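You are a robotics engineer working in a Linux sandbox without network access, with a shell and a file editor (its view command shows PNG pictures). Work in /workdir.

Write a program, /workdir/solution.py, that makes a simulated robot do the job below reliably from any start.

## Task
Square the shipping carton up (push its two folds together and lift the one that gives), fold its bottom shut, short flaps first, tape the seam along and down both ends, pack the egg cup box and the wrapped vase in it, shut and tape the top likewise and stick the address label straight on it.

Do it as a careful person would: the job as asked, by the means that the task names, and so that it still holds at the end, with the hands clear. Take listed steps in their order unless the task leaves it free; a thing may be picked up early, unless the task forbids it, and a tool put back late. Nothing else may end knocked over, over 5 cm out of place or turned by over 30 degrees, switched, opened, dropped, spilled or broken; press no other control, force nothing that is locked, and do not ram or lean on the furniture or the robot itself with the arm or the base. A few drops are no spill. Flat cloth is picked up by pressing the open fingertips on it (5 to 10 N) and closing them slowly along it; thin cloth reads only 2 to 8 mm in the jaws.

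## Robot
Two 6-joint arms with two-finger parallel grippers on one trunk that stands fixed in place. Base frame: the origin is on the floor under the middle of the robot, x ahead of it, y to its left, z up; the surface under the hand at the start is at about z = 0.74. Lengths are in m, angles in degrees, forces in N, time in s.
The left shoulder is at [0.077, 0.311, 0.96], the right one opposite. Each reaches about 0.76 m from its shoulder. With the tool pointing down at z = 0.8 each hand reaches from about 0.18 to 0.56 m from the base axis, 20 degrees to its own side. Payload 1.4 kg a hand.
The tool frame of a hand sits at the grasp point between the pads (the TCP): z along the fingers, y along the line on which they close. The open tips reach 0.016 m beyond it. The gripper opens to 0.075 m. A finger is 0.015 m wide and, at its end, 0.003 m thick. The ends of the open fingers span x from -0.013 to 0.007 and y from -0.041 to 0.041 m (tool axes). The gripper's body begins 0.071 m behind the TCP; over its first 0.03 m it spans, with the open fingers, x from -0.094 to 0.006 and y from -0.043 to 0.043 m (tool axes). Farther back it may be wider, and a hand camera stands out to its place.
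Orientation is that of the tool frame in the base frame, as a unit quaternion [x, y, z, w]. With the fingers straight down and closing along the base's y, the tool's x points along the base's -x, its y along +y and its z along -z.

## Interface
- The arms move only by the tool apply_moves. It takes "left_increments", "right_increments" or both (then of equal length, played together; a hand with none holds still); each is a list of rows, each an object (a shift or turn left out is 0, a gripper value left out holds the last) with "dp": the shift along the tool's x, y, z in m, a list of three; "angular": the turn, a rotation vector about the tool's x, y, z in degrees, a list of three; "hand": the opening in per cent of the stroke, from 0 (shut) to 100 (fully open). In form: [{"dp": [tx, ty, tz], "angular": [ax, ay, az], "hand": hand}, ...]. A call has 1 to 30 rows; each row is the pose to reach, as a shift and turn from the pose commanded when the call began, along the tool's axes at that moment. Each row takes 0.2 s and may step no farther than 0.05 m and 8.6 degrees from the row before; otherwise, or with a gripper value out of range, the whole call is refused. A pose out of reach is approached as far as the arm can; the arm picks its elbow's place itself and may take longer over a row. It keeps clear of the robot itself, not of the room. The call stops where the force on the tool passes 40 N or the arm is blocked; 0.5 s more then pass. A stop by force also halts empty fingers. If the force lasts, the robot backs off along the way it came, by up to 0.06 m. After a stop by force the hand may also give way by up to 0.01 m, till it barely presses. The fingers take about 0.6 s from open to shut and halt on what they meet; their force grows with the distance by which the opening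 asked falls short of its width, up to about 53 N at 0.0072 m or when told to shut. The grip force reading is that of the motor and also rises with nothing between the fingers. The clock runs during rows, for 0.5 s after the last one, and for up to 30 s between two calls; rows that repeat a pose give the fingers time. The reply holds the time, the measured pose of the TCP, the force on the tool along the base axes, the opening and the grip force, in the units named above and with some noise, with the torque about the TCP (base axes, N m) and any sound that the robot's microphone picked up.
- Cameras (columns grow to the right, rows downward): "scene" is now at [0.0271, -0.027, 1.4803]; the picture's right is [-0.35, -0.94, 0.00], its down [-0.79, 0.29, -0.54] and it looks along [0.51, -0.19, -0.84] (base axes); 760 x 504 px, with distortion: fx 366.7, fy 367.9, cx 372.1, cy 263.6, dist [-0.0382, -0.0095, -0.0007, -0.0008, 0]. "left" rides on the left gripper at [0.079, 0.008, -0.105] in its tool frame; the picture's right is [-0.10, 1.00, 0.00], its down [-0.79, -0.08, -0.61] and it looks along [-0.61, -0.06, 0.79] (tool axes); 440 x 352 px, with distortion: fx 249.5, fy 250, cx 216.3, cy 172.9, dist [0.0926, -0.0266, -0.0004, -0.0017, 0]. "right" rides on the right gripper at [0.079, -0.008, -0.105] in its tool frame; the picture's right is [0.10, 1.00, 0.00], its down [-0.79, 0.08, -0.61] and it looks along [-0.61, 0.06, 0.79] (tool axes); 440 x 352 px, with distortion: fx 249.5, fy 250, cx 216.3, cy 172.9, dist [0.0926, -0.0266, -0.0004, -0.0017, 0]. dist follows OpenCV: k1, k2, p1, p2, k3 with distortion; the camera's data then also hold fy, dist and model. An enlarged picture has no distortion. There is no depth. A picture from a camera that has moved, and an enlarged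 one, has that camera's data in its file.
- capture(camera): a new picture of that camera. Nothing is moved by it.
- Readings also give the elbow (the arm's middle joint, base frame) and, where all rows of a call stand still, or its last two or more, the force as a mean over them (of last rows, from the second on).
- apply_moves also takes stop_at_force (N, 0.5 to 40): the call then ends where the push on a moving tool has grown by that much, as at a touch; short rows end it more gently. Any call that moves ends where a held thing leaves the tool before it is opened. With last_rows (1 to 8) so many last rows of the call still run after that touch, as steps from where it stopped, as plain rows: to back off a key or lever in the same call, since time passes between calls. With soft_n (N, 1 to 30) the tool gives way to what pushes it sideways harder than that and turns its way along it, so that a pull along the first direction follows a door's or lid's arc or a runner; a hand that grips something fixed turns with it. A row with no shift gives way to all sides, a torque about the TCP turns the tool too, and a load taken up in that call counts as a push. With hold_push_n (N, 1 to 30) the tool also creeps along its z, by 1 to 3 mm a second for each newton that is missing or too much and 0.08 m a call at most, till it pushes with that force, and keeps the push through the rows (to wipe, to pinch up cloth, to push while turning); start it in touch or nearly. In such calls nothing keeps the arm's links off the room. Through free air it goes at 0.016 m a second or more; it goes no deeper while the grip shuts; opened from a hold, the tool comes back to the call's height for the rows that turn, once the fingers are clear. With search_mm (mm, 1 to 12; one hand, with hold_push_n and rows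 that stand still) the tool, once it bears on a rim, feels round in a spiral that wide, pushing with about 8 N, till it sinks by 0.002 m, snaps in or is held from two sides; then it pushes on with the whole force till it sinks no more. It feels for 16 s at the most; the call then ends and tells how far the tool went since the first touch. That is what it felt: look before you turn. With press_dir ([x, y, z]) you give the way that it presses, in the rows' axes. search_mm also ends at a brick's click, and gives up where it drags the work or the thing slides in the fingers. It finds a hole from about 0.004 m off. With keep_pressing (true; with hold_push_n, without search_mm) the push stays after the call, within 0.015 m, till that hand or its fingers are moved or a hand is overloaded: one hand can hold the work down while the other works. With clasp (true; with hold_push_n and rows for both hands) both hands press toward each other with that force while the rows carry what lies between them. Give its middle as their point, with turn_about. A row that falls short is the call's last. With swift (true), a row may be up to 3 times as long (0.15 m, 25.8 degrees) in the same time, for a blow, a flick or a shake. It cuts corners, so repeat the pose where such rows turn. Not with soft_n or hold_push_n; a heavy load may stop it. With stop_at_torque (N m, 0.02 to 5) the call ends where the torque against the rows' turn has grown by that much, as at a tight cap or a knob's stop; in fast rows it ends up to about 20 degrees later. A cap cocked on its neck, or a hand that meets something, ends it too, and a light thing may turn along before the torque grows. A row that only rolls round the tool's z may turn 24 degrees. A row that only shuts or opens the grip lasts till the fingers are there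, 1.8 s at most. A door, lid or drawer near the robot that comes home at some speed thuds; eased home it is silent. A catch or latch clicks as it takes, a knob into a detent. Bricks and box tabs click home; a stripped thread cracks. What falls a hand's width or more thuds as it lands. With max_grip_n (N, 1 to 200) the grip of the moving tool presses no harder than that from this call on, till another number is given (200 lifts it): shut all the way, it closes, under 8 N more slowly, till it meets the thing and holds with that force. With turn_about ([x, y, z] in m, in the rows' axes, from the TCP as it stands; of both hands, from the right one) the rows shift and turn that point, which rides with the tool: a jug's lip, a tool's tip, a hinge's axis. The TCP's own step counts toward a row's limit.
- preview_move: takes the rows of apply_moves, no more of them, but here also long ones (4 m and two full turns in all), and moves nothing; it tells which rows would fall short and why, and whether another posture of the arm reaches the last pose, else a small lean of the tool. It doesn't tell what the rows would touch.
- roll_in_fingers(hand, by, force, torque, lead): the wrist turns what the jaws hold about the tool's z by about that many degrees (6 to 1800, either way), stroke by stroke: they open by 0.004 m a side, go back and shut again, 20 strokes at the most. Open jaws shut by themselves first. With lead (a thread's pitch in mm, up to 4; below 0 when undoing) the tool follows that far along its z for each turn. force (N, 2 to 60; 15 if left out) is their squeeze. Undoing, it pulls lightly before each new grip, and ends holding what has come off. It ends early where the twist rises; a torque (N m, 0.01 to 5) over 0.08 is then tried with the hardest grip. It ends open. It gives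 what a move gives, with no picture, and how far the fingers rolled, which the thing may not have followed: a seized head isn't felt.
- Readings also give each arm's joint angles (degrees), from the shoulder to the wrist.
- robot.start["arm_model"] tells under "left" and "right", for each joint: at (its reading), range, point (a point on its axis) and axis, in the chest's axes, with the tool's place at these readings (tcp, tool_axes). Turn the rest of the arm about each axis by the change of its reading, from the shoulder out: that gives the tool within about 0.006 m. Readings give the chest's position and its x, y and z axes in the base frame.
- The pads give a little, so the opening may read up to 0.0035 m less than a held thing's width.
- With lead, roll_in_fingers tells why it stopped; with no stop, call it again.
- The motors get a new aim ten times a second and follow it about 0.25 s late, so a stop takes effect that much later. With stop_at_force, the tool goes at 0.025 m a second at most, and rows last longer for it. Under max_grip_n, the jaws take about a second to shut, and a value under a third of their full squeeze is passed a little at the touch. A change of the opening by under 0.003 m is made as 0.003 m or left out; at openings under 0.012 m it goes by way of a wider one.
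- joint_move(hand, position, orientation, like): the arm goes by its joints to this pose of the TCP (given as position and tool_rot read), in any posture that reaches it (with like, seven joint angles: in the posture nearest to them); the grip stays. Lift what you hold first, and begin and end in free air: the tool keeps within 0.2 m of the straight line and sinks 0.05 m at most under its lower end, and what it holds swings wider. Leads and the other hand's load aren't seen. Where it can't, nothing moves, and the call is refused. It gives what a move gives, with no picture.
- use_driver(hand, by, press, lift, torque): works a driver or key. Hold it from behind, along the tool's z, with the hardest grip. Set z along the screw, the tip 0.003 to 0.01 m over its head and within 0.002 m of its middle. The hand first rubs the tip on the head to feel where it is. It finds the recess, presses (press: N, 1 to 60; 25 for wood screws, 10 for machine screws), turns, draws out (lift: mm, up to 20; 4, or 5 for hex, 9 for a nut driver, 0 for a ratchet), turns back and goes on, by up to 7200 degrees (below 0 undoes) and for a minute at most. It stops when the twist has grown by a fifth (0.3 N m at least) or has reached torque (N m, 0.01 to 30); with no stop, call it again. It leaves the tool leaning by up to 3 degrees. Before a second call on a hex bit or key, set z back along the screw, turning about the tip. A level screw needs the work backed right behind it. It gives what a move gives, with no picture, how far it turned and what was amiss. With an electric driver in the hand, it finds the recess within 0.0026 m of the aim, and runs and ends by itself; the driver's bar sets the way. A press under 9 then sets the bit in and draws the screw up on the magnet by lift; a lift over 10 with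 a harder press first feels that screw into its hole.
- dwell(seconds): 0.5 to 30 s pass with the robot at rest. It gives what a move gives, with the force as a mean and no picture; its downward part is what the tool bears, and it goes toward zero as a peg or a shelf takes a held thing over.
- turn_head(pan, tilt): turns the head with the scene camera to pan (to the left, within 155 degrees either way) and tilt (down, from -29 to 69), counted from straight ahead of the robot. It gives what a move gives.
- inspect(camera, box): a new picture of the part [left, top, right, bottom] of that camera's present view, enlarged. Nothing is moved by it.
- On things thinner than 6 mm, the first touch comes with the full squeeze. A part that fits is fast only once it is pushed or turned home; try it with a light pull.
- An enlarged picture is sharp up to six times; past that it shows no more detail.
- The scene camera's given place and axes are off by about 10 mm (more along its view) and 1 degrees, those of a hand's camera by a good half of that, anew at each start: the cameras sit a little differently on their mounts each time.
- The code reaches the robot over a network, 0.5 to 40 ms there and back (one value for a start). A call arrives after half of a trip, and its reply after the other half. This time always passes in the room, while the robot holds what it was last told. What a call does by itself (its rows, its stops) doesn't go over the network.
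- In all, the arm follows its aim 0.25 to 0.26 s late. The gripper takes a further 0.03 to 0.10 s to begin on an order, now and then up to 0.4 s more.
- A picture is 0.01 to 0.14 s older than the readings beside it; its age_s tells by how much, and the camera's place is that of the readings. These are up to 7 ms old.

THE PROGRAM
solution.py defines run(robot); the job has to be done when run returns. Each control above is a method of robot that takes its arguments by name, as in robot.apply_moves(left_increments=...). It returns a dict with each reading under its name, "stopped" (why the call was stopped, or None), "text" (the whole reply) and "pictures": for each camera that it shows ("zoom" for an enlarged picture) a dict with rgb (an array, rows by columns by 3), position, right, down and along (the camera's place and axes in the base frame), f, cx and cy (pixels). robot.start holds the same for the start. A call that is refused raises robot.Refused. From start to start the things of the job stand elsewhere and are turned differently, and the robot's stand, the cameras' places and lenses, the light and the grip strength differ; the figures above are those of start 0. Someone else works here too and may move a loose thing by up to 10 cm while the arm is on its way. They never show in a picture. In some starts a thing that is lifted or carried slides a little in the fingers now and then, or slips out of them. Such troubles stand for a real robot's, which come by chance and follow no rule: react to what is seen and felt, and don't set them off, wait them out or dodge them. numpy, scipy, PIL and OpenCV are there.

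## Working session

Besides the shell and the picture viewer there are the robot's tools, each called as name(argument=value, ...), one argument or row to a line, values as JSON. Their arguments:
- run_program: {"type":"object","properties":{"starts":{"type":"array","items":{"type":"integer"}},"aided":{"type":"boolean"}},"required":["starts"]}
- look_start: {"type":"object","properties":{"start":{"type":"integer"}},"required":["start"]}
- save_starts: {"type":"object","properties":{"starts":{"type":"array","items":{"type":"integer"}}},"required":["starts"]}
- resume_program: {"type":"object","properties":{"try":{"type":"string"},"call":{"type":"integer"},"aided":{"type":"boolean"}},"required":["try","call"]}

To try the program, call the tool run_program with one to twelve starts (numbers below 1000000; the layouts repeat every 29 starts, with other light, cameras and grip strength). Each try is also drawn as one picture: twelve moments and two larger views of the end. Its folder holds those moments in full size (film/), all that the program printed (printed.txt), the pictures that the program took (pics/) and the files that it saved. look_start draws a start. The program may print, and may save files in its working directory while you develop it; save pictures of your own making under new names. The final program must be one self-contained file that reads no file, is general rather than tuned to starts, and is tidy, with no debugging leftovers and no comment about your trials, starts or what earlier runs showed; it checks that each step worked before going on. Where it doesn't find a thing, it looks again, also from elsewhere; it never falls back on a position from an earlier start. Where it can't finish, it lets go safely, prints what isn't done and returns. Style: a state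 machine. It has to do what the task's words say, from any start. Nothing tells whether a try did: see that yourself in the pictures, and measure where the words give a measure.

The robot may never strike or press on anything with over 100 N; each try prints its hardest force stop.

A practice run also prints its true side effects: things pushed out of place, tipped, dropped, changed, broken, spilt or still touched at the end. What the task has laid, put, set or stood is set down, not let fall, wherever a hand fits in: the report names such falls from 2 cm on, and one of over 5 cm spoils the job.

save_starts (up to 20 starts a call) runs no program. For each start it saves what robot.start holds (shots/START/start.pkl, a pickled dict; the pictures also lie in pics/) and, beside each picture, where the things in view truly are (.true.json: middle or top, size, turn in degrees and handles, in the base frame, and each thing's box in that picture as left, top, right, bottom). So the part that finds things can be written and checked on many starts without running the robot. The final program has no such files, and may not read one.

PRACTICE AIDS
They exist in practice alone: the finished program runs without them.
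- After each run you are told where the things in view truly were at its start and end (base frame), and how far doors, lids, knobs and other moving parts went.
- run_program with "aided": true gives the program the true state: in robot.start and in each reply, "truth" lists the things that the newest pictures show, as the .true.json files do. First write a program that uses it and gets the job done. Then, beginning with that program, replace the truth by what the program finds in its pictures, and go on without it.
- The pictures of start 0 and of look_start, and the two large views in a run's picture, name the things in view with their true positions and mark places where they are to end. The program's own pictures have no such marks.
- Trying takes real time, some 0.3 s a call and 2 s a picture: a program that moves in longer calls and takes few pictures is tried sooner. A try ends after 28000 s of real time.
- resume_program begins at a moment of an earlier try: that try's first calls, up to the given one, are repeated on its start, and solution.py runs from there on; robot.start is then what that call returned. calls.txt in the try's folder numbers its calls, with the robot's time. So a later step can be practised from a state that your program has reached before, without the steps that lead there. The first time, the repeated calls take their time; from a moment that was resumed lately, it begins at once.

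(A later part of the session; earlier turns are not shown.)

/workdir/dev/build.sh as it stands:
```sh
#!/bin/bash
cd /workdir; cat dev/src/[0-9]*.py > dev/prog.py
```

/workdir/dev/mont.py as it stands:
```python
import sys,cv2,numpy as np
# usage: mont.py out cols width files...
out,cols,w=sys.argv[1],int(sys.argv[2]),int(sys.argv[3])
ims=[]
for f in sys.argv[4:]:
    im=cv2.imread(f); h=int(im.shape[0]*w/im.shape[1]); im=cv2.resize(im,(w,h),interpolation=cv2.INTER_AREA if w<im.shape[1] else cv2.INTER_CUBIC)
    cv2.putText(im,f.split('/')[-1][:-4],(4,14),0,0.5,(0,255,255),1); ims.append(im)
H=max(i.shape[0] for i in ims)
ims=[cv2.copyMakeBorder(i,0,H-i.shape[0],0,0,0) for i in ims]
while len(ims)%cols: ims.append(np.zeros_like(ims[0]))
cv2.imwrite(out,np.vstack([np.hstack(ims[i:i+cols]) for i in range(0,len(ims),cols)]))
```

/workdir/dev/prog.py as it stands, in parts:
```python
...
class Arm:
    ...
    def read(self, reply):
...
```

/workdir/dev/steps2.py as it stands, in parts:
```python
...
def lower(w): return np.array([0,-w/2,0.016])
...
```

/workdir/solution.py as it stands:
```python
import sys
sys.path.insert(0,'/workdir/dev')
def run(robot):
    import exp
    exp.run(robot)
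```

```bash
cd /workdir; cat dev/src/55_square.py dev/src/60_flaps.py dev/src/80_label.py
```

```text
# ---------------------------------------------------------------------------- skills: squaring up

def drag_flat(rig, flat, to, turn):
    """Press two fingertips on the flat carton, slide its middle to `to` and turn it by `turn`."""
    def spot(arm, part):
        return flat.centre + part * (to - flat.centre) + 0.085 * arm.side * heading(90 + turn * (part - 0.5))

    def tips(part, up=0.0, press=0, pull=0.0):
        return {arm: Goal(spot(arm, part) + (0.011 + up) * Z, aim(yaw_of(spot(arm, 0.5) - arm.base), 62), 0,
                          press * (pull * unit(spot(arm, part + 0.1) - spot(arm, part)) - Z), TIP)
                for arm in rig.arms}

    rig.fly(tips(0, 0.06))
    rig.move(tips(0, 0.02))
    rig.settle(*rig.arms)
    rig.move(tips(0), tips(0, 0, 7), speed=0.04)
    strokes = int(np.ceil(max(norm(to - flat.centre) / 0.04, abs(turn) / 15)))
    rig.track(*[tips(part, 0, 7, 0.35) for part in np.linspace(0, 1, strokes + 1)[1:]],
              tips(1, 0, 7, 0.2), speed=0.06, bearing=True)
    rig.relax()
    rig.move(tips(1), tips(1, 0.06), speed=0.08)
    rig.rest()


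def upper_fold(low_fold, tube, angle):
    """Where the fold that gives is at this opening, given the one that stays on the table."""
    return low_fold + (LONG + 0.002 + 0.142 * cos(angle)) * tube.ex + (0.002 + 0.142 * sin(angle)) * Z


def diagonal(tube, angle, torque):
    """The push on the upper fold, toward the lower one, that opens the tube with this torque."""
    way = -unit(upper_fold(0, tube, angle))
    return way * torque / (SHORT * norm(np.cross(cos(angle) * tube.ex + sin(angle) * Z, way)))


def pop_open(rig, flat, hinge):
    """Push the two folds together, lift the one that gives, and bend the tube past square.

    The flat tube buckles only if each fold is touched at its hinge; that of the fold that gives is
    taken to be `hinge` high.  One right finger stands on the table and the other parts from it, up
    a slope that meets the fold at that height.
    """
    left, right = rig.arms
    heel, width = np.array([0, 0.003, 0.016]), 0.012

    def edge(side):
        return np.array([0, side * (width / 2 + 0.0035), 0.016])

    def stop(point, pitch=54, push=(0, 0, 0)):
        return Goal(point, frame(cos(pitch) * flat.ex - sin(pitch) * Z, x=-flat.ey), 0, push, heel)

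    def pusher(point, lean=16, angle=0, push=(0, 0, 0), side=-1):
        return Goal(point, rot(flat.ey, lean) @ aim(flat.yaw + 90, 87 - angle / 4), width, push, edge(side))

    def squeeze(angle, lean, push):
        backing = -0.9 * push * (1, 1, 0) - 8 * Z
        return {left: stop(low - 0.002 * flat.ex, np.interp(angle, (40, 95), (54, 33)), backing),
                right: pusher(upper_fold(low, flat, angle), lean, angle, push, 1)}

    def pressing(angle, lean, force):
        return squeeze(angle, lean, -force * unit(upper_fold(0, flat, angle)))

    def span():
        return norm(right.at(edge(1)) - left.at(heel))

    low, foot = flat.at(-0.011), flat.at(LONG + SHORT + 0.026)
    rig.fly({left: stop(low + 0.06 * Z), right: pusher(foot + 0.08 * Z)})
    rig.move({left: stop(low + 0.02 * Z), right: pusher(foot + 0.02 * Z)})
    rig.settle(left, right)
    rig.move({left: stop(low), right: pusher(foot)},
             {left: stop(low, push=-8 * Z), right: pusher(foot, push=-4 * Z)}, speed=0.03)
    foot, low = right.at(edge(-1)), flat.at((left.at(heel) - flat.point) @ flat.ex)
    gap = (foot - low) @ flat.ex - LONG - SHORT - 0.005
    lean, width = atan2(hinge, gap), np.hypot(hinge, gap) - 0.003
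    rig.move({right: pusher(foot, lean, push=-4 * Z)})
    rig.move(pressing(3, lean, 5), pressing(12, 20, 6), speed=0.04)
    if span() > LONG + SHORT - 0.015:
        rig.move(pressing(25, 27, 7), pressing(25, 27, 23), speed=0.05, turn=15)
        rig.move(pressing(31, 24, 17), pressing(38, 20, 12), pressing(48, 16, 9), speed=0.04)
    if span() < LONG + SHORT - 0.02 and right.position[2] > TABLE + 0.09:
        rig.track(*[squeeze(angle, 22 - angle / 7, diagonal(flat, angle, 0.42)) for angle in range(58, 110, 10)],
                  speed=0.08, bearing=True)
        rig.relax()
        rig.move(*[squeeze(angle, 10, diagonal(flat, angle, torque))
                   for angle, torque in ((90, 0.25), (75, 0.12), (60, 0))], speed=0.08)
    else:
        rig.move(pressing(20, 16, 5), pressing(7, 16, 4), pressing(7, 16, 0), speed=0.05)
    rig.move({left: Goal(left.aimed() - 0.04 * flat.ex + 0.03 * Z),
              right: Goal(right.aimed() + 0.02 * flat.ex + 0.03 * Z)}, speed=0.06)
    rig.move({left: Goal(left.aimed() + 0.08 * Z, rot(flat.ey, 15) @ left.wanted[1]),
              right: Goal(right.aimed() + 0.015 * flat.ex + 0.04 * Z)})
    rig.rest()


def shove(rig, tube, to):
    """Push the lying tube along with the open fingers on its lower fold till it lies as `to` does."""
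    arm = rig.left

    def fingers(place, along, up=0.012):
        return {arm: Goal(place.at(along, 0, up), aim(place.yaw, 60, 180), OPEN, at=TIP)}

    rig.fly(fingers(tube, -0.05, 0.1))
    rig.move(fingers(tube, -0.02))
    rig.settle(arm)
    rig.track(*[fingers(tube.toward(to, part), 0.003) for part in (0, 0.15, 0.4, 0.7, 1)], speed=0.07)
    rig.move(fingers(to, -0.05, 0.06))
    rig.rest(arm)


def set_square(rig, tube, hold):
    """Fold the tube over as far as it goes and hold it there, so that it springs back to square."""
    left, right = rig.arms
    edge, low = np.array([-0.003, 0.003, 0.016]), tube.at(-0.012)

    def stop(back=0.0, up=0.0, down=0):
        return Goal(low - back * tube.ex + up * Z, rot(tube.ey, -58) @ aim(tube.yaw + 90, 62), 0, -down * Z, edge)

    def fork(angle, effort=1.0, off=0.0):
        """The open fingers astride the upper fold; they part as it widens."""
        inward = -cos(angle / 2) * tube.ex - sin(angle / 2) * Z
        steep = min(88, 42 + 1.5 * (angle - 100))
        way = -unit(upper_fold(0, tube, angle)) if angle < 100 else -cos(steep) * tube.ex - sin(steep) * Z
        torque = effort * min(0.45, 0.009 * max(angle - tube.angle, 0) + 0.05)
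        push = way * torque / (SHORT * norm(np.cross(cos(angle) * tube.ex + sin(angle) * Z, way)))
        return Goal(upper_fold(low, tube, angle) + (0.025 * cos(angle / 2) - off) * inward,
                    rot(tube.ey, 90 - angle / 2) @ aim(tube.yaw + 90, 78), 0.05 * sin(angle / 2), push, TIP)

    before = fork(tube.angle, 0, 0.07)
    rig.fly({left: stop(0.03, 0.06), right: Goal(before.point + 0.05 * Z, before.axes, before.width, at=TIP)})
    rig.move({left: stop(0.003, 0.015), right: before})
    rig.settle(left, right)
    rig.move({left: stop()}, {left: stop(down=8)}, speed=0.03)
    rig.move({right: fork(tube.angle)}, speed=0.05)
    rig.move(*[{right: fork(angle)} for angle in np.linspace(tube.angle, 118, 8)[1:]], speed=0.06)
    rig.move({right: fork(126), left: stop(0.002, 0.004)}, {right: fork(132), left: stop(0.07, 0.01)},
             {right: fork(137), left: stop(0.13, 0.03)}, speed=0.1)
    rig.go(right, push=-20 * Z - 1.5 * tube.ex, at=TIP)
    rig.wait(hold)
    rig.move(*[{right: fork(angle, effort)} for angle, effort in ((132, 0.6), (120, 0.3), (105, 0))],
             {right: fork(95, 0, 0.07)}, speed=0.08)
    rig.rest()


def stand_up(rig, tube, to):
    """Pinch the upper bottom flap and tip the tube onto its top flaps, to stand as `to` does."""
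    arm = rig.right
    start = tube.at(LONG / 2 + SHORT * cos(tube.angle) + 0.018, -0.105)
    end = to.at(0.018, SHORT / 2 + 0.001)

    def tipped(angle, bend, up=0.0):
        turn = wrap(to.yaw - tube.yaw) * angle / 90
        point = start + (end - start) * angle / 90 + (0.269 * sin(32.1 + angle) + up) * Z
        return Goal(point, rot(-heading(tube.yaw + turn), angle + bend) @ aim(tube.yaw + turn + 135, 0, -90))

    pinch = tipped(0, 22, 0.006)
    rig.fly({arm: Goal(pinch.point - 0.06 * tube.ey + 0.06 * tube.ex + 0.058 * Z,
                       rot(-tube.ex, 12) @ pinch.axes, 0.045)})
    rig.go(arm, pinch.point - 0.045 * tube.ey + 0.03 * tube.ex + 0.013 * Z, rot(-tube.ex, 8) @ pinch.axes)
    rig.settle(arm)
    rig.move({arm: pinch}, speed=0.06)
    rig.settle(arm)
    rig.jaws(arm, 0, force=25)
    check_pinched(arm)
    arm.carry(0.6)
    rig.move(*[{arm: tipped(angle, max(12, 22 - angle / 3))} for angle in (10, 20, 30, 45, 60, 75, 90)],
             speed=0.08, turn=25)
    arm.carry()
    rig.move({arm: tipped(90, 0, -0.003)}, speed=0.04)
    rig.jaws(arm, 0.038)
    rig.go(arm, arm.aimed() - 0.07 * arm.wanted[1][:, 2])
    rig.rest(arm)


def check_pinched(arm):
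    if not 0.0008 < arm.width < 0.012:
        raise Trouble(f"the {arm.name} fingers missed the flap")


# ------------------------------------------------------------------- skills: the standing carton

def fold_short_flaps(rig, box, hold):
    """Bend both short flaps far in, so that they spring back level; the lesser angle reached."""
    point = np.array([0.003, 0, 0.016])

    def hinge(arm):
        return box.at(-arm.side * LONG / 2, -arm.side * 0.004, box.high)

    def tips(angle, force=0.0, off=0.0, up=0.0):
        pitch, leg = np.interp(angle, (0, 90, 130), (40, 55, 60)), {}
        for arm in rig.arms:
            inward = arm.side * box.ex
            along, onto = sin(angle) * inward + cos(angle) * Z, cos(angle) * inward - sin(angle) * Z
            axes = frame(cos(14) * (cos(pitch) * inward - sin(pitch) * Z) + sin(14) * box.ey,
                         x=-sin(pitch) * inward - cos(pitch) * Z)
            leg[arm] = Goal(hinge(arm) + 0.045 * along - (0.004 + off) * onto + up * Z, axes, 0, force * onto, point)
        return leg

    rig.fly(tips(0, 0, 0.05, 0.04))
    rig.move(tips(0, 0, 0.02))
    rig.settle(*rig.arms)
    rig.move(tips(0), speed=0.04)
    rig.track(*[tips(angle, force) for angle, force in (
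        (10, 1), (20, 1.5), (30, 2), (45, 2), (60, 2.5), (75, 3), (90, 3), (105, 3), (120, 3.5), (135, 4),
        (150, 4.5), (150, 4.5))], speed=0.04)
    rig.wait(hold)
    reached = min(atan2(arm.side * (arm.at(point) - hinge(arm)) @ box.ex, (arm.at(point) - hinge(arm))[2]) % 360
                  for arm in rig.arms)
    rig.relax()
    rig.move(tips(130, 2), tips(110, 1), tips(90), tips(70, 0, 0.02), tips(30, 0, 0.05, 0.04), speed=0.08)
    rig.rest()
    return reached


def swivel(rig, box, to):
    """Pinch the upright back flap and slide the carton round till it stands as `to` does."""
    arm = rig.left

    def pinch(part, up=0.0, width=None):
        place = box.toward(to, part)
        return {arm: Goal(place.at(-0.03, SHORT / 2 + 0.0015, box.high + 0.05 + up), aim(place.yaw, 42), width)}

    rig.fly(pinch(0, 0.052, 0.053))
    rig.settle(arm)
    rig.track(pinch(0), speed=0.08)
    rig.settle(arm)
    rig.jaws(arm, 0, force=20)
    check_pinched(arm)
    rig.move(*[pinch(part) for part in np.linspace(0, 1, 7)[1:]], speed=0.08, turn=25)
    rig.settle(arm)
    rig.jaws(arm, 0.045)
    rig.move(pinch(1, 0.055))
    rig.rest(arm)


def fold_long_flaps(rig, box, hold):
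    """Fold both long flaps down on the short ones; how far above the hinges the higher tip stayed."""
    def tips(inward, up, force=0.0):
        angle = max(0, atan2(inward, up))
        return {arm: Goal(box.at(0, arm.side * (0.075 + 0.002 * cos(angle) - inward), box.high + 0.003 + up),
                          aim(box.yaw - 48 * arm.side, 35), 0,
                          -force * (arm.side * cos(angle) * box.ey + sin(angle) * Z), TIP) for arm in rig.arms}

    rig.fly(tips(-0.04, 0.1))
    rig.move(tips(-0.025, 0.046))
    rig.settle(*rig.arms)
    rig.track(tips(-0.01, 0.046), tips(0, 0.046), speed=0.04)
    rig.track(tips(0.008, 0.046, 3), tips(0.02, 0.045, 5), tips(0.032, 0.04, 5.5), tips(0.041, 0.031, 5.5),
              tips(0.047, 0.021, 5.5), tips(0.049, 0.011, 5.5), tips(0.049, 0.002, 6), tries=2, speed=0.04)
    rig.move(tips(0.049, 0, 8))
    rig.wait(hold)
    short = max(arm.at(TIP)[2] for arm in rig.arms) - TABLE - box.high
    rig.relax()
    rig.move(tips(0.046, 0.012, 2), tips(0.04, 0.03), tips(0.02, 0.06), tips(-0.04, 0.09), speed=0.08)
    rig.rest()
    return short


def swing(rig, box, to, force):
    """Take the shut carton between two fingertips and slide it round till it stands as `to` does.

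    The hands are rolled, so that their cameras pass over the label feeder.
    """
    def tips(part, off=0.0, press=0.0, up=0.0):
        place = box.toward(to, part)
        return {arm: Goal(place.at(0, arm.side * (0.0765 + off), box.high - 0.05 + up),
                          aim(place.yaw - 58 * arm.side, 45, -70 * arm.side), 0, -arm.side * press * place.ey, TIP)
                for arm in rig.arms}

    rig.fly(tips(0, 0.05, 0, 0.1))
    rig.move(tips(0, 0.025))
    rig.settle(*rig.arms)
    rig.move(tips(0), tips(0, 0, force), speed=0.04)
    rig.track(*[tips(part, 0, force) for part in (0.25, 0.5, 0.75, 1, 1)], speed=0.06, turn=20, bearing=True)
    rig.move(tips(1), tips(1, 0.025), speed=0.05)
    rig.relax()
    rig.move(tips(1, 0.05, 0, 0.1))
    rig.rest()


def turn_over(rig, box):
    """Lift the carton between two fingertips on its long walls and roll it onto its taped bottom."""
    def tip(arm, pitch, high, angle, off=0.0, force=0.0, lean=12):
        way = cos(pitch) * box.ex - sin(pitch) * Z
        return Goal(box.at(0, arm.side * (0.0745 + off), high),
                    frame(sin(lean) * way - arm.side * cos(lean) * box.ey,
                          x=cos(325 - angle) * box.ex + sin(325 - angle) * Z),
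                    0, force * (0.047 * Z - arm.side * box.ey), TIP)

    def room(arm, pitch):
        goals = tip(arm, pitch, before, 0, 0.02), tip(arm, pitch, 0.155, 30), tip(arm, pitch, after, 180, 0.02)
        return min(arm.room(goal.point, goal.axes, TIP) for goal in goals) - abs(pitch - 50) / 20

    def tips(*pose, **more):
        return {arm: tip(arm, pitch, *pose, **more) for arm, pitch in pitches.items()}

    before, after, force = 0.106, 0.075, 9.5
    pitches = {arm: max(range(20, 81, 5), key=lambda pitch: room(arm, pitch)) for arm in rig.arms}
    rig.fly(tips(0.2, 0, 0.05, lean=30))
    rig.move(tips(before + 0.02, 0, 0.025, lean=20), tips(before, 0, 0.015))
    rig.settle(*rig.arms)
    rig.move(tips(before, 0), tips(before, 0, 0, force), speed=0.04)
    rig.move(*[tips(high, angle, 0, force) for high, angle in (
        (0.13, 0), (0.155, 30), (0.155, 90), (0.15, 150), (0.125, 180), (after + 0.015, 180))], speed=0.06, turn=25)
    rig.move(tips(after - 0.002, 180, 0, force), tips(after, 180), tips(after, 180, 0.02), speed=0.04)
    rig.relax()
    rig.move(tips(after + 0.04, 175, 0.03, lean=20), tips(0.2, 120, 0.05, lean=30))
    rig.rest()

# ---------------------------------------------------------------------------- skills: the label

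def under_label(width, roll, deep=HeldLabel.DEEP):
    """The point of the lower finger on which the label's edge lies."""
    return np.array([0, -width / 2 * np.sign(roll), 0.016 - deep])


def raised(far_end, place, angle):
    """Where the crease beside the fingers is, with the label's far end down and the rest raised."""
    return far_end - 2 * Label.STRIP * (cos(angle) * place.ex - sin(angle) * Z)


def peel_label(rig, eyes, label):
    """Lift the label's overhanging end with one finger, pinch it and peel the rest off the feeder.

    Tells which way the hand is rolled.
    """
    arm = rig.right
    crease = label.centre - Label.STRIP / 2 * label.ex

    def edge(angle, back=0.0, up=0.0, width=0.042):
        point = crease - Label.STRIP * (cos(angle) * label.ex - sin(angle) * Z) - back * label.ex + up * Z
        return {arm: Goal(point, aim(label.yaw, pitch, roll), width, at=under_label(width, roll))}

    def room(pitch, roll):
        return min(arm.room(label.centre - 0.07 * label.ex + up * Z, aim(label.yaw, pitch, roll)) for up in (0, 0.09))

    pitch, roll = max(itertools.product((40, 45, 50, 55), (90, -90)),
                      key=lambda pose: min(room(*pose), 12) - abs(pose[0] - 43) / 5 - pose[1] / 900)
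    rig.fly(edge(0, 0, 0.09))
    seen = eyes.measure_label(label, eyes.picture(arm))
    if not seen or not seen.near(label, 0.02, 8):
        raise Trouble("the label is no longer there")
    rig.move(edge(0, 0.022, 0.02))
    rig.settle(arm)
    rig.track(edge(0, 0.02, -0.005), edge(0, 0, -0.005), speed=0.04)
    rig.settle(arm, within=0.002)
    rig.track(*[edge(pitch * part) for part in (0.33, 0.66, 0.9)], speed=0.03)
    rig.move(*[edge(pitch * 0.9, width=width) for width in (0.03, 0.02, 0.01, 0)], speed=0.02, max_grip_n=20)
    rig.wait(1)
    far_end = label.centre + (Label.LENGTH / 2 + 0.004) * label.ex
    rig.move(*[{arm: Goal(raised(far_end, label, angle), at=HeldLabel(roll).crease)} for angle in (15, 30, 45)],
             speed=0.04)
    rig.go(arm, arm.aimed() + 0.06 * Z, speed=0.08)
    return roll


def lay_label(rig, place, held):
    """Lay the label down from its far end on, pin it with the left hand and let go of it."""
    right = rig.right

    def lowered(angle, up=0.0):
        far_end = place.centre + (Label.LENGTH / 2 - 0.003 * angle / 45) * place.ex
        return {right: Goal(raised(far_end, place, angle) + up * Z, aim(place.yaw, 35, held.roll) @ held.twist.T,
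                            at=held.crease)}

    rig.move(lowered(45, 0.06), by_joints=True)
    rig.track(lowered(45, 0.012), speed=0.06)
    rig.settle(right, within=0.002)
    rig.track(lowered(45), lowered(30, -0.002), lowered(15, -0.004), lowered(0, -0.003), speed=0.03)
    press_on(rig, place, 0.035)
    tip = right.aimed(TIP)
    rig.move(*[{right: Goal(tip, width=width, at=under_label(width, held.roll, 0))}
               for width in (0.008, 0.016, 0.024)], speed=0.03, max_grip_n=200)
    rig.go(right, right.aimed() - 0.035 * place.ex + 0.005 * Z, speed=0.03)
    rig.go(right, right.aimed() - 0.02 * place.ex + 0.08 * Z)
    rig.rest(right)
    let_up(rig)


def press_on(rig, label, along):
    """Press the left fingertips on the label, this far from its middle."""
    arm, point = rig.left, label.centre + along * label.ex
    rig.fly({arm: Goal(point + 0.03 * Z, aim(label.yaw - 55, 55), 0, at=TIP)})
    rig.settle(arm, within=0.005)
    rig.move({arm: Goal(point, at=TIP)}, {arm: Goal(point, push=-6 * Z, at=TIP)}, speed=0.04)


def let_up(rig):
    arm = rig.left
    rig.move({arm: Goal(at=TIP)}, {arm: Goal(arm.aimed() + 0.035 * Z)})
```

```bash
cd /workdir; sh dev/build.sh; cat > dev/unused.py <<'E'
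import ast,collections,sys
src=open('/workdir/dev/prog.py').read(); t=ast.parse(src)
use=collections.Counter()
for n in ast.walk(t):
    if isinstance(n,ast.Name) and isinstance(n.ctx,ast.Load): use[n.id]+=1
    if isinstance(n,ast.Attribute) and isinstance(n.ctx,ast.Load): use[n.attr]+=1
states=[x.lower() for x in __import__('re').findall(r'^    ([A-Z_]+) = "',src,8)]
for n in ast.walk(t):
    if isinstance(n,(ast.FunctionDef,ast.ClassDef)) and not use[n.name] and n.name not in states and n.name[:2]!='__': print('def',n.name)
    if isinstance(n,ast.Attribute) and isinstance(n.ctx,ast.Store) and not use[n.attr]: print('attr',n.attr)
    if isinstance(n,ast.Name) and isinstance(n.ctx,ast.Store) and not use[n.id]: print('name',n.id,n.lineno) if n.id!='_' else 0
    if isinstance(n,ast.alias) and not use[n.asname or n.name]: print('import',n.name)
    if isinstance(n,ast.FunctionDef):
        loads={m.id for m in ast.walk(n) if isinstance(m,ast.Name) and isinstance(m.ctx,ast.Load)}
        for m in ast.walk(n):
            if isinstance(m,ast.Name) and isinstance(m.ctx,ast.Store) and m.id not in loads and m.id!='_': print('local',n.name,m.id)
        for a in n.args.args:
            if a.arg not in loads and a.arg not in('self','cls'): print('arg',n.name,a.arg)
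print('long lines',[i+1 for i,l in enumerate(src.splitlines()) if len(l)>120])
import builtins,symtable
def chk(tab):
    for s in tab.get_symbols():
        if s.is_global() and s.is_referenced() and s.get_name() not in G and not hasattr(builtins,s.get_name()): print('undefined',tab.get_name(),s.get_name())
    for c in tab.get_children(): chk(c)
top=symtable.symtable(src,'p','exec'); G={s.get_name() for s in top.get_symbols() if s.is_assigned() or s.is_imported() or s.is_namespace()}; chk(top)
E
python3 dev/unused.py; cp solution.py dev/stub.py; cp dev/prog.py solution.py
```

```text
def run
local shape part
local shape part
long lines []
```

run_program(
  starts=[1016,1017,1019,1020],
)

```text
start 1016: the program ran to its end; ended at 988 s after 653 calls; force stops 0; side effects: none; picture: runs/131_start1016/film.png
truly, at the start (base frame, m): shipping carton middle [0.512, 0.062, 0.742], turned -89.0 degrees; egg cup box middle [0.329, 0.2, 0.763], turned 35.0 degrees; shipping carton inside top [0.465, 0.061, 0.813], turned -89.0 degrees; wrapped vase middle [0.553, 0.219, 0.762], turned -168.0 degrees; address label middle [0.431, -0.307, 0.815], turned -94.0 degrees; shipping carton left bottom flap middle [0.427, 0.09, 0.748], turned to 0.0 degrees (shut 90.0, open 0.0); shipping carton front bottom flap middle [0.423, 0.06, 0.742], turned to 0.0 degrees (shut 90.0, open 0.0); shipping carton left wall middle [0.512, 0.092, 0.748], turned to 2.0 degrees (shut 90.0, open 0.0); shipping carton back bottom flap middle [0.426, -0.08, 0.751], turned to 0.0 degrees (shut 90.0, open 0.0); shipping carton left top flap middle [0.597, 0.093, 0.748], turned to 0.0 degrees (shut 90.0, open 0.0); shipping carton front top flap middle [0.601,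 0.063, 0.742], turned to 0.0 degrees (shut 90.0, open 0.0); shipping carton back wall middle [0.514, -0.078, 0.751], turned to 178.0 degrees (shut 90.0, open 0.0); label feeder middle [0.457, -0.309, 0.777], turned -94.0 degrees; shipping carton back top flap middle [0.603, -0.077, 0.751], turned to 0.0 degrees (shut 90.0, open 0.0)
truly, at the end (base frame, m): shipping carton middle [0.474, -0.046, 0.795], turned -160.0 degrees; egg cup box middle [0.444, 0.049, 0.77], turned 20.0 degrees; shipping carton inside top [0.45, 0.022, 0.748], turned -160.0 degrees; wrapped vase middle [0.46, -0.019, 0.769], turned -164.0 degrees; address label middle [0.456, 0.006, 0.85], turned -71.0 degrees; label feeder middle [0.457, -0.309, 0.777], turned -94.0 degrees; shipping carton back wall middle [0.425, 0.09, 0.795], turned to 90.3 degrees (shut 90.0, open 0.0); shipping carton back top flap middle [0.437, 0.056, 0.848], turned to 90.1 degrees (shut 90.0, open 0.0); shipping carton right top flap middle [0.387, 0.0, 0.844], turned to 89.9 degrees (shut 90.0, open 0.0); shipping carton left top flap middle [0.512, 0.044, 0.844], turned to 89.9 degrees (shut 90.0, open 0.0); shipping carton front top flap middle [0.462, -0.012, 0.848], turned to 90.2 degrees (shut 90.0, open 0.0); shipping carton right wall middle [0.354, -0.012, 0.795], turned to 89.7 degrees (shut 90.0, open 0.0); shipping carton back bottom flap middle [0.437, 0.056, 0.742], turned to 90.0 degrees (shut 90.0, open 0.0); shipping carton left wall middle [0.546, 0.056, 0.795], turned to 89.7 degrees (shut 90.0, open 0.0); shipping carton left bottom flap middle [0.512, 0.044, 0.745], turned to 89.7 degrees (shut 90.0, open 0.0); red tape gun middle [0.71, -0.349, 0.769], turned 95.0 degrees
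truly, parts that move: shipping carton left bottom flap turns from 90 (shut) to 0 (open) degrees: 0 at the start, 0 to 149.7 on the way, 89.7 at the end; shipping carton front bottom flap turns from 90 (shut) to 0 (open) degrees: 0 at the start, -0.7 to 90.4 on the way, 90 at the end; shipping carton left wall turns from 90 (shut) to 0 (open) degrees: 2 at the start, 2 to 135 on the way, 89.7 at the end; shipping carton back bottom flap turns from 90 (shut) to 0 (open) degrees: 0 at the start, -15.8 to 90.4 on the way, 90 at the end; shipping carton left top flap turns from 90 (shut) to 0 (open) degrees: 0 at the start, -1.7 to 134.9 on the way, 89.9 at the end; shipping carton front top flap turns from 90 (shut) to 0 (open) degrees: 0 at the start, -1.6 to 90.3 on the way, 90.2 at the end; shipping carton back wall turns from 90 (shut) to 0 (open) degrees: 178 at the start, 45 to 178 on the way, 90.3 at the end; shipping carton back top flap turns from 90 (shut) to 0 (open) degrees: 0 at the start, -0.8 to 90.4 on the way, 90.1 at the end
Trouble while trying to pick up a ware: the wrapped vase is not in the hand.
The job is done.

start 1017: the program ran to its end; ended at 689 s after 545 calls; force stops 0; side effects: none; picture: runs/131_start1017/film.png
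truly, at the start (base frame, m): shipping carton middle [0.52, 0.07, 0.742], turned -92.0 degrees; egg cup box middle [0.456, 0.312, 0.763], turned -47.0 degrees; shipping carton inside top [0.473, 0.071, 0.813], turned -92.0 degrees; wrapped vase middle [0.638, 0.286, 0.762], turned -44.0 degrees; address label middle [0.46, -0.285, 0.815], turned -66.0 degrees; shipping carton back bottom flap middle [0.426, -0.067, 0.751], turned to 0.0 degrees (shut 90.0, open 0.0); shipping carton left bottom flap middle [0.436, 0.103, 0.748], turned to 0.0 degrees (shut 90.0, open 0.0); shipping carton back wall middle [0.515, -0.07, 0.751], turned to 178.0 degrees (shut 90.0, open 0.0); shipping carton front bottom flap middle [0.431, 0.073, 0.742], turned to 0.0 degrees (shut 90.0, open 0.0); label feeder middle [0.484, -0.274, 0.777], turned -66.0 degrees; shipping carton left wall middle [0.521, 0.1, 0.748], turned to 2.0 degrees (shut 90.0, open 0.0); shipping carton back top flap middle [0.604, -0.073, 0.751], turned to 0.0 degrees (shut 90.0, open 0.0); shipping carton left top flap middle [0.606, 0.097, 0.748], turned to 0.0 degrees (shut 90.0, open 0.0); shipping carton front top flap middle [0.609, 0.067, 0.742], turned to 0.0 degrees (shut 90.0, open 0.0)
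truly, at the end (base frame, m): shipping carton middle [0.52, 0.07, 0.742], turned -92.0 degrees; egg cup box middle [0.456, 0.312, 0.763], turned -47.0 degrees; shipping carton inside top [0.473, 0.071, 0.813], turned -92.0 degrees; wrapped vase middle [0.638, 0.286, 0.762], turned -44.0 degrees; address label middle [0.46, -0.285, 0.815], turned -66.0 degrees; label feeder middle [0.484, -0.274, 0.777], turned -66.0 degrees; shipping carton left bottom flap middle [0.436, 0.103, 0.748], turned to 0.0 degrees (shut 90.0, open 0.0); shipping carton right bottom flap middle [0.429, -0.097, 0.744], turned to -0.0 degrees (shut 90.0, open 0.0); shipping carton front bottom flap middle [0.431, 0.073, 0.742], turned to 0.0 degrees (shut 90.0, open 0.0); shipping carton back bottom flap middle [0.426, -0.067, 0.751], turned to 0.0 degrees (shut 90.0, open 0.0); shipping carton left wall middle [0.521, 0.1, 0.748], turned to 2.0 degrees (shut 90.0, open 0.0); shipping carton right wall middle [0.514, -0.1, 0.744], turned to 2.0 degrees (shut 90.0, open 0.0); shipping carton back wall middle [0.515, -0.07, 0.751], turned to 178.0 degrees (shut 90.0, open 0.0)
truly, parts that move: shipping carton back bottom flap turns from 90 (shut) to 0 (open) degrees: 0 at the start, 0 to 0 on the way, 0 at the end; shipping carton left bottom flap turns from 90 (shut) to 0 (open) degrees: 0 at the start, 0 to 0 on the way, 0 at the end; shipping carton back wall turns from 90 (shut) to 0 (open) degrees: 178 at the start, 178 to 178 on the way, 178 at the end; shipping carton front bottom flap turns from 90 (shut) to 0 (open) degrees: 0 at the start, 0 to 0 on the way, 0 at the end; shipping carton left wall turns from 90 (shut) to 0 (open) degrees: 2 at the start, 2 to 2 on the way, 2 at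 the end; shipping carton back top flap turns from 90 (shut) to 0 (open) degrees: 0 at the start, 0 to 0 on the way, 0 at the end; shipping carton left top flap turns from 90 (shut) to 0 (open) degrees: 0 at the start, 0 to 0 on the way, 0 at the end; shipping carton front top flap turns from 90 (shut) to 0 (open) degrees: 0 at the start, 0 to 0 on the way, 0 at the end
Trouble while trying to find the things: the label is not to be seen.
Trouble while trying to find the things: the label is not to be seen.
Trouble while trying to find the things: the label is not to be seen.
Trouble while trying to find the things: the label is not to be seen.
Trouble while trying to find the things: the label is not to be seen.
Trouble while trying to find the things: the label is not to be seen.
Trouble while trying to find the things: the label is not to be seen.
Trouble while trying to find the things: the label is not to be seen.
Trouble while trying to find the things: the label is not to be seen.
Trouble while trying to find the things: the label is not to be seen.
Trouble while trying to find the things: the label is not to be seen.
Trouble while trying to find the things: the label is not to be seen.
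Could not find the things.
Not done: squaring the carton up, shutting and taping its bottom, packing the wares, shutting and taping its top, sticking the label on straight, putting the tape gun back.

start 1019: the program ran to its end; ended at 980 s after 643 calls; force stops 0; side effects: none; picture: runs/131_start1019/film.png
truly, at the start (base frame, m): shipping carton middle [0.488, 0.048, 0.742], turned -115.0 degrees; egg cup box middle [0.269, 0.146, 0.763], turned 38.0 degrees; shipping carton inside top [0.445, 0.068, 0.813], turned -115.0 degrees; wrapped vase middle [0.483, 0.301, 0.762], turned -72.0 degrees; address label middle [0.348, -0.254, 0.815], turned -122.0 degrees; shipping carton left bottom flap middle [0.423, 0.111, 0.748], turned to 0.0 degrees (shut 90.0, open 0.0); shipping carton front bottom flap middle [0.407, 0.086, 0.742], turned to 0.0 degrees (shut 90.0, open 0.0); shipping carton back bottom flap middle [0.348, -0.041, 0.751], turned to 0.0 degrees (shut 90.0, open 0.0); shipping carton back wall middle [0.429, -0.079, 0.751], turned to 178.0 degrees (shut 90.0, open 0.0); shipping carton left wall middle [0.5, 0.076, 0.748], turned to 2.0 degrees (shut 90.0, open 0.0); label feeder middle [0.37, -0.268, 0.777], turned -122.0 degrees; shipping carton back top flap middle [0.51, -0.116, 0.751], turned to 0.0 degrees (shut 90.0, open 0.0); shipping carton left top flap middle [0.577, 0.04, 0.748], turned to 0.0 degrees (shut 90.0, open 0.0); shipping carton front top flap middle [0.568, 0.011, 0.742], turned to 0.0 degrees (shut 90.0, open 0.0)
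truly, at the end (base frame, m): shipping carton middle [0.474, -0.045, 0.795], turned -160.0 degrees; egg cup box middle [0.442, 0.049, 0.77], turned 21.0 degrees; shipping carton inside top [0.449, 0.023, 0.748], turned -160.0 degrees; wrapped vase middle [0.462, -0.018, 0.769], turned 18.0 degrees; address label middle [0.459, 0.008, 0.85], turned -71.0 degrees; label feeder middle [0.37, -0.268, 0.777], turned -122.0 degrees; shipping carton back wall middle [0.425, 0.09, 0.795], turned to 90.4 degrees (shut 90.0, open 0.0); shipping carton back top flap middle [0.436, 0.057, 0.848], turned to 90.1 degrees (shut 90.0, open 0.0); shipping carton right top flap middle [0.387, 0.001, 0.844], turned to 89.9 degrees (shut 90.0, open 0.0); shipping carton left top flap middle [0.511, 0.045, 0.844], turned to 89.9 degrees (shut 90.0, open 0.0); shipping carton front top flap middle [0.462, -0.011, 0.848], turned to 90.2 degrees (shut 90.0, open 0.0); shipping carton right wall middle [0.353, -0.011, 0.795], turned to 89.6 degrees (shut 90.0, open 0.0); shipping carton back bottom flap middle [0.436, 0.057, 0.742], turned to 90.0 degrees (shut 90.0, open 0.0); shipping carton left wall middle [0.545, 0.057, 0.795], turned to 89.6 degrees (shut 90.0, open 0.0); red tape gun middle [0.703, -0.297, 0.769], turned 92.0 degrees; shipping carton left bottom flap middle [0.511, 0.045, 0.745], turned to 89.7 degrees (shut 90.0, open 0.0)
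truly, parts that move: shipping carton left bottom flap turns from 90 (shut) to 0 (open) degrees: 0 at the start, 0 to 150.3 on the way, 89.7 at the end; shipping carton front bottom flap turns from 90 (shut) to 0 (open) degrees: 0 at the start, -0.6 to 90.3 on the way, 90 at the end; shipping carton back bottom flap turns from 90 (shut) to 0 (open) degrees: 0 at the start, -16.8 to 90.4 on the way, 90 at the end; shipping carton back wall turns from 90 (shut) to 0 (open) degrees: 178 at the start, 45 to 178 on the way, 90.4 at the end; shipping carton left wall turns from 90 (shut) to 0 (open) degrees: 2 at the start, 2 to 135 on the way, 89.6 at the end; shipping carton back top flap turns from 90 (shut) to 0 (open) degrees: 0 at the start, -2.5 to 90.3 on the way, 90.1 at the end; shipping carton left top flap turns from 90 (shut) to 0 (open) degrees: 0 at the start, -2 to 134.9 on the way, 89.9 at the end; shipping carton front top flap turns from 90 (shut) to 0 (open) degrees: 0 at the start, 0 to 90.3 on the way, 90.2 at the end
Trouble while trying to take the tape gun: the move was stopped: stopped in row 1 (right hand): the held thing left the tool; the commanded pose is now the measured one.
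The job is done.

start 1020: the program ran to its end; ended at 999 s after 671 calls; force stops 0; side effects: none; picture: runs/131_start1020/film.png
truly, at the start (base frame, m): egg cup box middle [0.387, 0.229, 0.763], turned 174.0 degrees; shipping carton inside top [0.368, 0.065, 0.813], turned -106.0 degrees; wrapped vase middle [0.554, 0.289, 0.762], turned 92.0 degrees; address label middle [0.399, -0.295, 0.815], turned -69.0 degrees; shipping carton back bottom flap middle [0.289, -0.057, 0.751], turned to 0.0 degrees (shut 90.0, open 0.0); shipping carton back wall middle [0.374, -0.082, 0.751], turned to 178.0 degrees (shut 90.0, open 0.0); shipping carton back top flap middle [0.459, -0.107, 0.751], turned to 0.0 degrees (shut 90.0, open 0.0); shipping carton left bottom flap middle [0.34, 0.105, 0.748], turned to 0.0 degrees (shut 90.0, open 0.0); shipping carton front bottom flap middle [0.328, 0.077, 0.742], turned to 0.0 degrees (shut 90.0, open 0.0); label feeder middle [0.423, -0.286, 0.777], turned -69.0 degrees; shipping carton left wall middle [0.422, 0.081, 0.748], turned to 2.0 degrees (shut 90.0, open 0.0); shipping carton front top flap middle [0.499, 0.027, 0.742], turned to 0.0 degrees (shut 90.0, open 0.0); shipping carton left top flap middle [0.503, 0.057, 0.748], turned to 0.0 degrees (shut 90.0, open 0.0)
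truly, at the end (base frame, m): shipping carton middle [0.48, -0.049, 0.795], turned -160.0 degrees; egg cup box middle [0.449, 0.045, 0.77], turned -159.0 degrees; wrapped vase middle [0.471, -0.02, 0.769], turned -160.0 degrees; address label middle [0.462, 0.002, 0.85], turned -71.0 degrees; label feeder middle [0.423, -0.286, 0.777], turned -69.0 degrees; shipping carton back wall middle [0.431, 0.087, 0.795], turned to 90.3 degrees (shut 90.0, open 0.0); shipping carton back top flap middle [0.443, 0.053, 0.848], turned to 90.1 degrees (shut 90.0, open 0.0); shipping carton right top flap middle [0.393, -0.003, 0.844], turned to 90.0 degrees (shut 90.0, open 0.0); red tape gun middle [0.642, -0.406, 0.769], turned 72.0 degrees; shipping carton left top flap middle [0.518, 0.041, 0.844], turned to 90.0 degrees (shut 90.0, open 0.0); shipping carton front top flap middle [0.468, -0.015, 0.848], turned to 90.3 degrees (shut 90.0, open 0.0); shipping carton right wall middle [0.36, -0.015, 0.795], turned to 89.7 degrees (shut 90.0, open 0.0); shipping carton back bottom flap middle [0.443, 0.053, 0.742], turned to 90.0 degrees (shut 90.0, open 0.0); shipping carton left wall middle [0.552, 0.053, 0.795], turned to 89.7 degrees (shut 90.0, open 0.0); shipping carton left bottom flap middle [0.518, 0.041, 0.745], turned to 89.7 degrees (shut 90.0, open 0.0)
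truly, parts that move: shipping carton back bottom flap turns from 90 (shut) to 0 (open) degrees: 0 at the start, -15.4 to 90.4 on the way, 90 at the end; shipping carton back wall turns from 90 (shut) to 0 (open) degrees: 178 at the start, 45 to 178 on the way, 90.3 at the end; shipping carton back top flap turns from 90 (shut) to 0 (open) degrees: 0 at the start, -1.5 to 90.4 on the way, 90.1 at the end; shipping carton left bottom flap turns from 90 (shut) to 0 (open) degrees: 0 at the start, -0.1 to 149.8 on the way, 89.7 at the end; shipping carton front bottom flap turns from 90 (shut) to 0 (open) degrees: 0 at the start, -1.2 to 90.4 on the way, 90 at the end; shipping carton left wall turns from 90 (shut) to 0 (open) degrees: 2 at the start, 2 to 135.1 on the way, 89.7 at the end; shipping carton front top flap turns from 90 (shut) to 0 (open) degrees: 0 at the start, -0.7 to 90.3 on the way, 90.3 at the end; shipping carton left top flap turns from 90 (shut) to 0 (open) degrees: 0 at the start, -1.9 to 134.9 on the way, 90 at the end
Trouble while trying to move the wares out of the way: the move was stopped: stopped in row 6 (left hand): the held thing left the tool; the commanded pose is now the measured one.
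Trouble while trying to move the wares out of the way: the egg cup box is not in the hand.
Trouble while trying to pack a ware: the move was stopped: stopped in row 4 (left hand): the held thing left the tool; the commanded pose is now the measured one.
Trouble while trying to pack a ware: the wrapped vase is not in the hand.
The job is done.
```

```bash
cd /workdir; ls runs/131_start1017/pics/*.png | sed 's/.*\///' | head -40 | tr '\n' ' '; sed -n 30,50p runs/131_start1017/calls.txt | tr '\n' ';'; cat dev/off.py
```

```text
000_left.png 000_right.png 000_scene.png 003_zoom.png 004_zoom.png 005_zoom.png 008_zoom.png 010_zoom.png 014_zoom.png 017_zoom.png 021_zoom.png 022_zoom.png 024_zoom.png 025_zoom.png 027_zoom.png 028_zoom.png 031_zoom.png 032_zoom.png 037_zoom.png 038_zoom.png 039_zoom.png 040_zoom.png 041_zoom.png 042_zoom.png 044_zoom.png 047_zoom.png 049_zoom.png 056_zoom.png 057_zoom.png 058_zoom.png 061_zoom.png 063_zoom.png 067_zoom.png 070_zoom.png 074_zoom.png 075_zoom.png 077_zoom.png 078_zoom.png 080_zoom.png 081_zoom.png 30 46.4 s apply_moves;31 46.4 s inspect;32 46.5 s inspect;33 46.7 s inspect;34 46.7 s inspect;35 46.8 s inspect;36 46.9 s inspect;37 48.2 s turn_head;38 48.3 s inspect;39 49.8 s turn_head;40 49.8 s inspect;41 51.1 s turn_head;42 51.2 s inspect;43 51.9 s apply_moves;44 53.1 s apply_moves;45 54.2 s apply_moves;46 56.9 s apply_moves;47 59.5 s apply_moves;48 59.5 s inspect;49 59.6 s inspect;50 59.7 s inspect;"offline: rebuild the Picture of a call of a run"
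import sys,glob,pickle; sys.path.insert(0,'/workdir/dev')
from prog import *
from harness import *
import exp
def load(run,ck=None):
    f=sorted(glob.glob(f'/workdir/runs/{ck or run}/ck*.state'))[-1]; k,n,T,job=exp.Loose(open(f,'rb')).load()
    return job,replies(f'/workdir/runs/{run}')
def pic(job,R,n,arm=None):
    for name,m,r in R:
        if m<=n and 'left_position' in r:
            for a in job.rig.arms: a.read(r)
        if m==n: shot=r['pictures']['zoom']
    arm=arm and getattr(job.rig,arm); cam=arm.name if arm else 'scene'
    p=Picture(shot,table_grey(shot['rgb']) if arm else (job.eyes.greys['scene'] if hasattr(job.eyes,'greys') else job.eyes.grey),arm); p.place(job.eyes.mounts[cam]); p.rgb=shot['rgb']
    if not arm: p.hide(l for a in job.rig.arms for l in a.links())
    return p
def show(p,score,shape=None,to='/workdir/tmp/c.png'):
    a=p.rgb[:,:,::-1].copy(); b=cv2.cvtColor(((score+1)*127).astype(np.uint8),cv2.COLOR_GRAY2BGR)
    if shape is not None:
        c,_=cv2.findContours(p.outline(shape),cv2.RETR_EXTERNAL,cv2.CHAIN_APPROX_NONE)
        for i in(a,b): cv2.drawContours(i,c,-1,(0,255,0),1)
    im=np.hstack([a,b])
    if to: cv2.imwrite(to,im)
    return im
def surveyed(run):
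    "job after a replayed survey"
    import os
    f=f'/workdir/tmp/sv_{run}.pkl'
    if not os.path.exists(f):
        job=Job(Replay(f'/workdir/runs/{run}')); job.step(); job.rig.robot=None; pickle.dump(job,open(f,'wb'))
    return pickle.load(open(f,'rb')),replies(f'/workdir/runs/{run}')
```

```bash
cd /workdir; P=runs/131_start1017/pics; python3 dev/mont.py tmp/c.png 3 640 $P/041_zoom.png $P/042_zoom.png $P/044_zoom.png; cat $P/041_zoom.json; cat dev/itembench.py | head -30; ls shots | wc -l
```

```text
{"position": [0.0322, 0.0001, 1.4805], "right": [0.0019, -1.0, 0.0], "down": [-0.8387, -0.0016, -0.5446], "along": [0.5446, 0.001, -0.8387], "f": 1431.1, "cx": -117.4, "cy": 568.5, "age_s": 0.028}import sys,pickle; sys.path.insert(0,'/workdir/dev')
from prog import *
import off, multiprocessing as mp
B=pickle.load(open('/workdir/tmp/bench_items.pkl','rb'))
GAIN=float(sys.argv[1]) if len(sys.argv)>1 else 1
def one(b):
    arm=Arm('left'); arm.read(b['reply']); m=np.zeros(6)
    if b['cal']: arm.offsets,arm.base,m=b['cal']; arm.read(b['reply'])
    shot=dict(b['shot']); g=table_grey(shot['rgb']).max()
    if GAIN>1: shot['rgb']=np.clip(shot['rgb']*max(GAIN/g,1),0,255).astype(np.uint8)
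    p=Picture(shot,table_grey(shot['rgb']),arm); p.place(m); p.rgb=shot['rgb']
    T=[t for t in b['truth'] or [] if t['name'] in(EGG_BOX.name,VASE.name)]
    aimed=arm.at(TIP+(-0.02,0,0.11))
    if not T: return None
    t=min(T,key=lambda t:norm((t['centre']-aimed)[:2])); ware=EGG_BOX if t['name']==EGG_BOX.name else VASE
    e=Eyes.__new__(Eyes); e.picture=lambda arm:p; fits=[]; f=p.fit
    def fit(*a,**k): r=f(*a,**k); fits.append(r); return r
    p.fit=fit
    r=e.item_under(arm,Item(ware,*(np.array(t['centre'][:2])+(0.006,-0.005)),t['yaw']+5)); best=max(fits,key=lambda f:f.fill-f.spill)
    im=off.show(p,e.wrapping(p,ware),r and r.shape(),None)
    return b['run'],b['n'],ware.name[:3],round(table_grey(shot['rgb']).max()),round(best.fill,2),round(best.spill,2),r and (round(1000*norm((r.point-t['centre'])[:2])),round(wrap(r.yaw-t['yaw'],180))),im
with mp.Pool(4) as P: R=[r for r in P.map(one,B) if r]
R.sort(key=lambda r:(r[6] is not None,r[4]-r[5]-(r[6][0]/50 if r[6] else 0)))
print(len(R),'fail',sum(r[6] is None for r in R),'err',np.percentile([r[6][0] for r in R if r[6]],[50,90,100]),np.percentile([abs(r[6][1]) for r in R if r[6]],[50,90,100]))
for r in R[:9]: print(*r[:7])
ims=[cv2.resize(r[7],(500,200),interpolation=cv2.INTER_AREA) for r in R[:9]]
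cv2.imwrite('/workdir/tmp/c.png',np.vstack([np.hstack(ims[i:i+3]) for i in(0,3,6)]))
89
```

View /workdir/tmp/c.png

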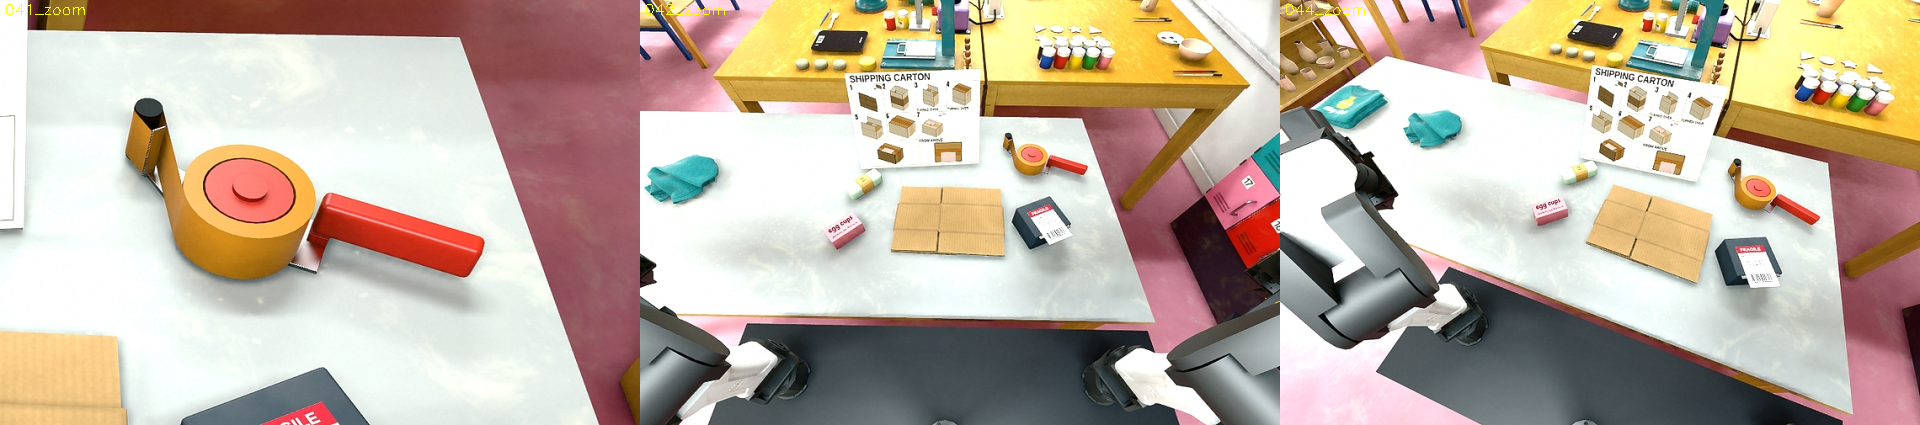

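save_starts(
  starts=[2000,2001,2002,2003,2004,2005,2006,2007,2008,2009,2010,2011,2012,2013,2014,2015,2016,2017,2018,2019],
)

```text
shots/2000: start.pkl, pics/000_scene.true.json, pics/000_right.true.json, pics/000_left.true.json
shots/2001: start.pkl, pics/000_scene.true.json, pics/000_right.true.json, pics/000_left.true.json
shots/2002: start.pkl, pics/000_scene.true.json, pics/000_right.true.json, pics/000_left.true.json
shots/2003: start.pkl, pics/000_scene.true.json, pics/000_right.true.json, pics/000_left.true.json
shots/2004: start.pkl, pics/000_scene.true.json, pics/000_right.true.json, pics/000_left.true.json
shots/2005: start.pkl, pics/000_scene.true.json, pics/000_right.true.json, pics/000_left.true.json
shots/2006: start.pkl, pics/000_scene.true.json, pics/000_right.true.json, pics/000_left.true.json
shots/2007: start.pkl, pics/000_scene.true.json, pics/000_right.true.json, pics/000_left.true.json
shots/2008: start.pkl, pics/000_scene.true.json, pics/000_right.true.json, pics/000_left.true.json
shots/2009: start.pkl, pics/000_scene.true.json, pics/000_right.true.json, pics/000_left.true.json
shots/2010: start.pkl, pics/000_scene.true.json, pics/000_right.true.json, pics/000_left.true.json
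shots/2011: start.pkl, pics/000_scene.true.json, pics/000_right.true.json, pics/000_left.true.json
shots/2012: start.pkl, pics/000_scene.true.json, pics/000_right.true.json, pics/000_left.true.json
shots/2013: start.pkl, pics/000_scene.true.json, pics/000_right.true.json, pics/000_left.true.json
shots/2014: start.pkl, pics/000_scene.true.json, pics/000_right.true.json, pics/000_left.true.json
shots/2015: start.pkl, pics/000_scene.true.json, pics/000_right.true.json, pics/000_left.true.json
shots/2016: start.pkl, pics/000_scene.true.json, pics/000_right.true.json, pics/000_left.true.json
shots/2017: start.pkl, pics/000_scene.true.json, pics/000_right.true.json, pics/000_left.true.json
shots/2018: start.pkl, pics/000_scene.true.json, pics/000_right.true.json, pics/000_left.true.json
shots/2019: start.pkl, pics/000_scene.true.json, pics/000_right.true.json, pics/000_left.true.json
```

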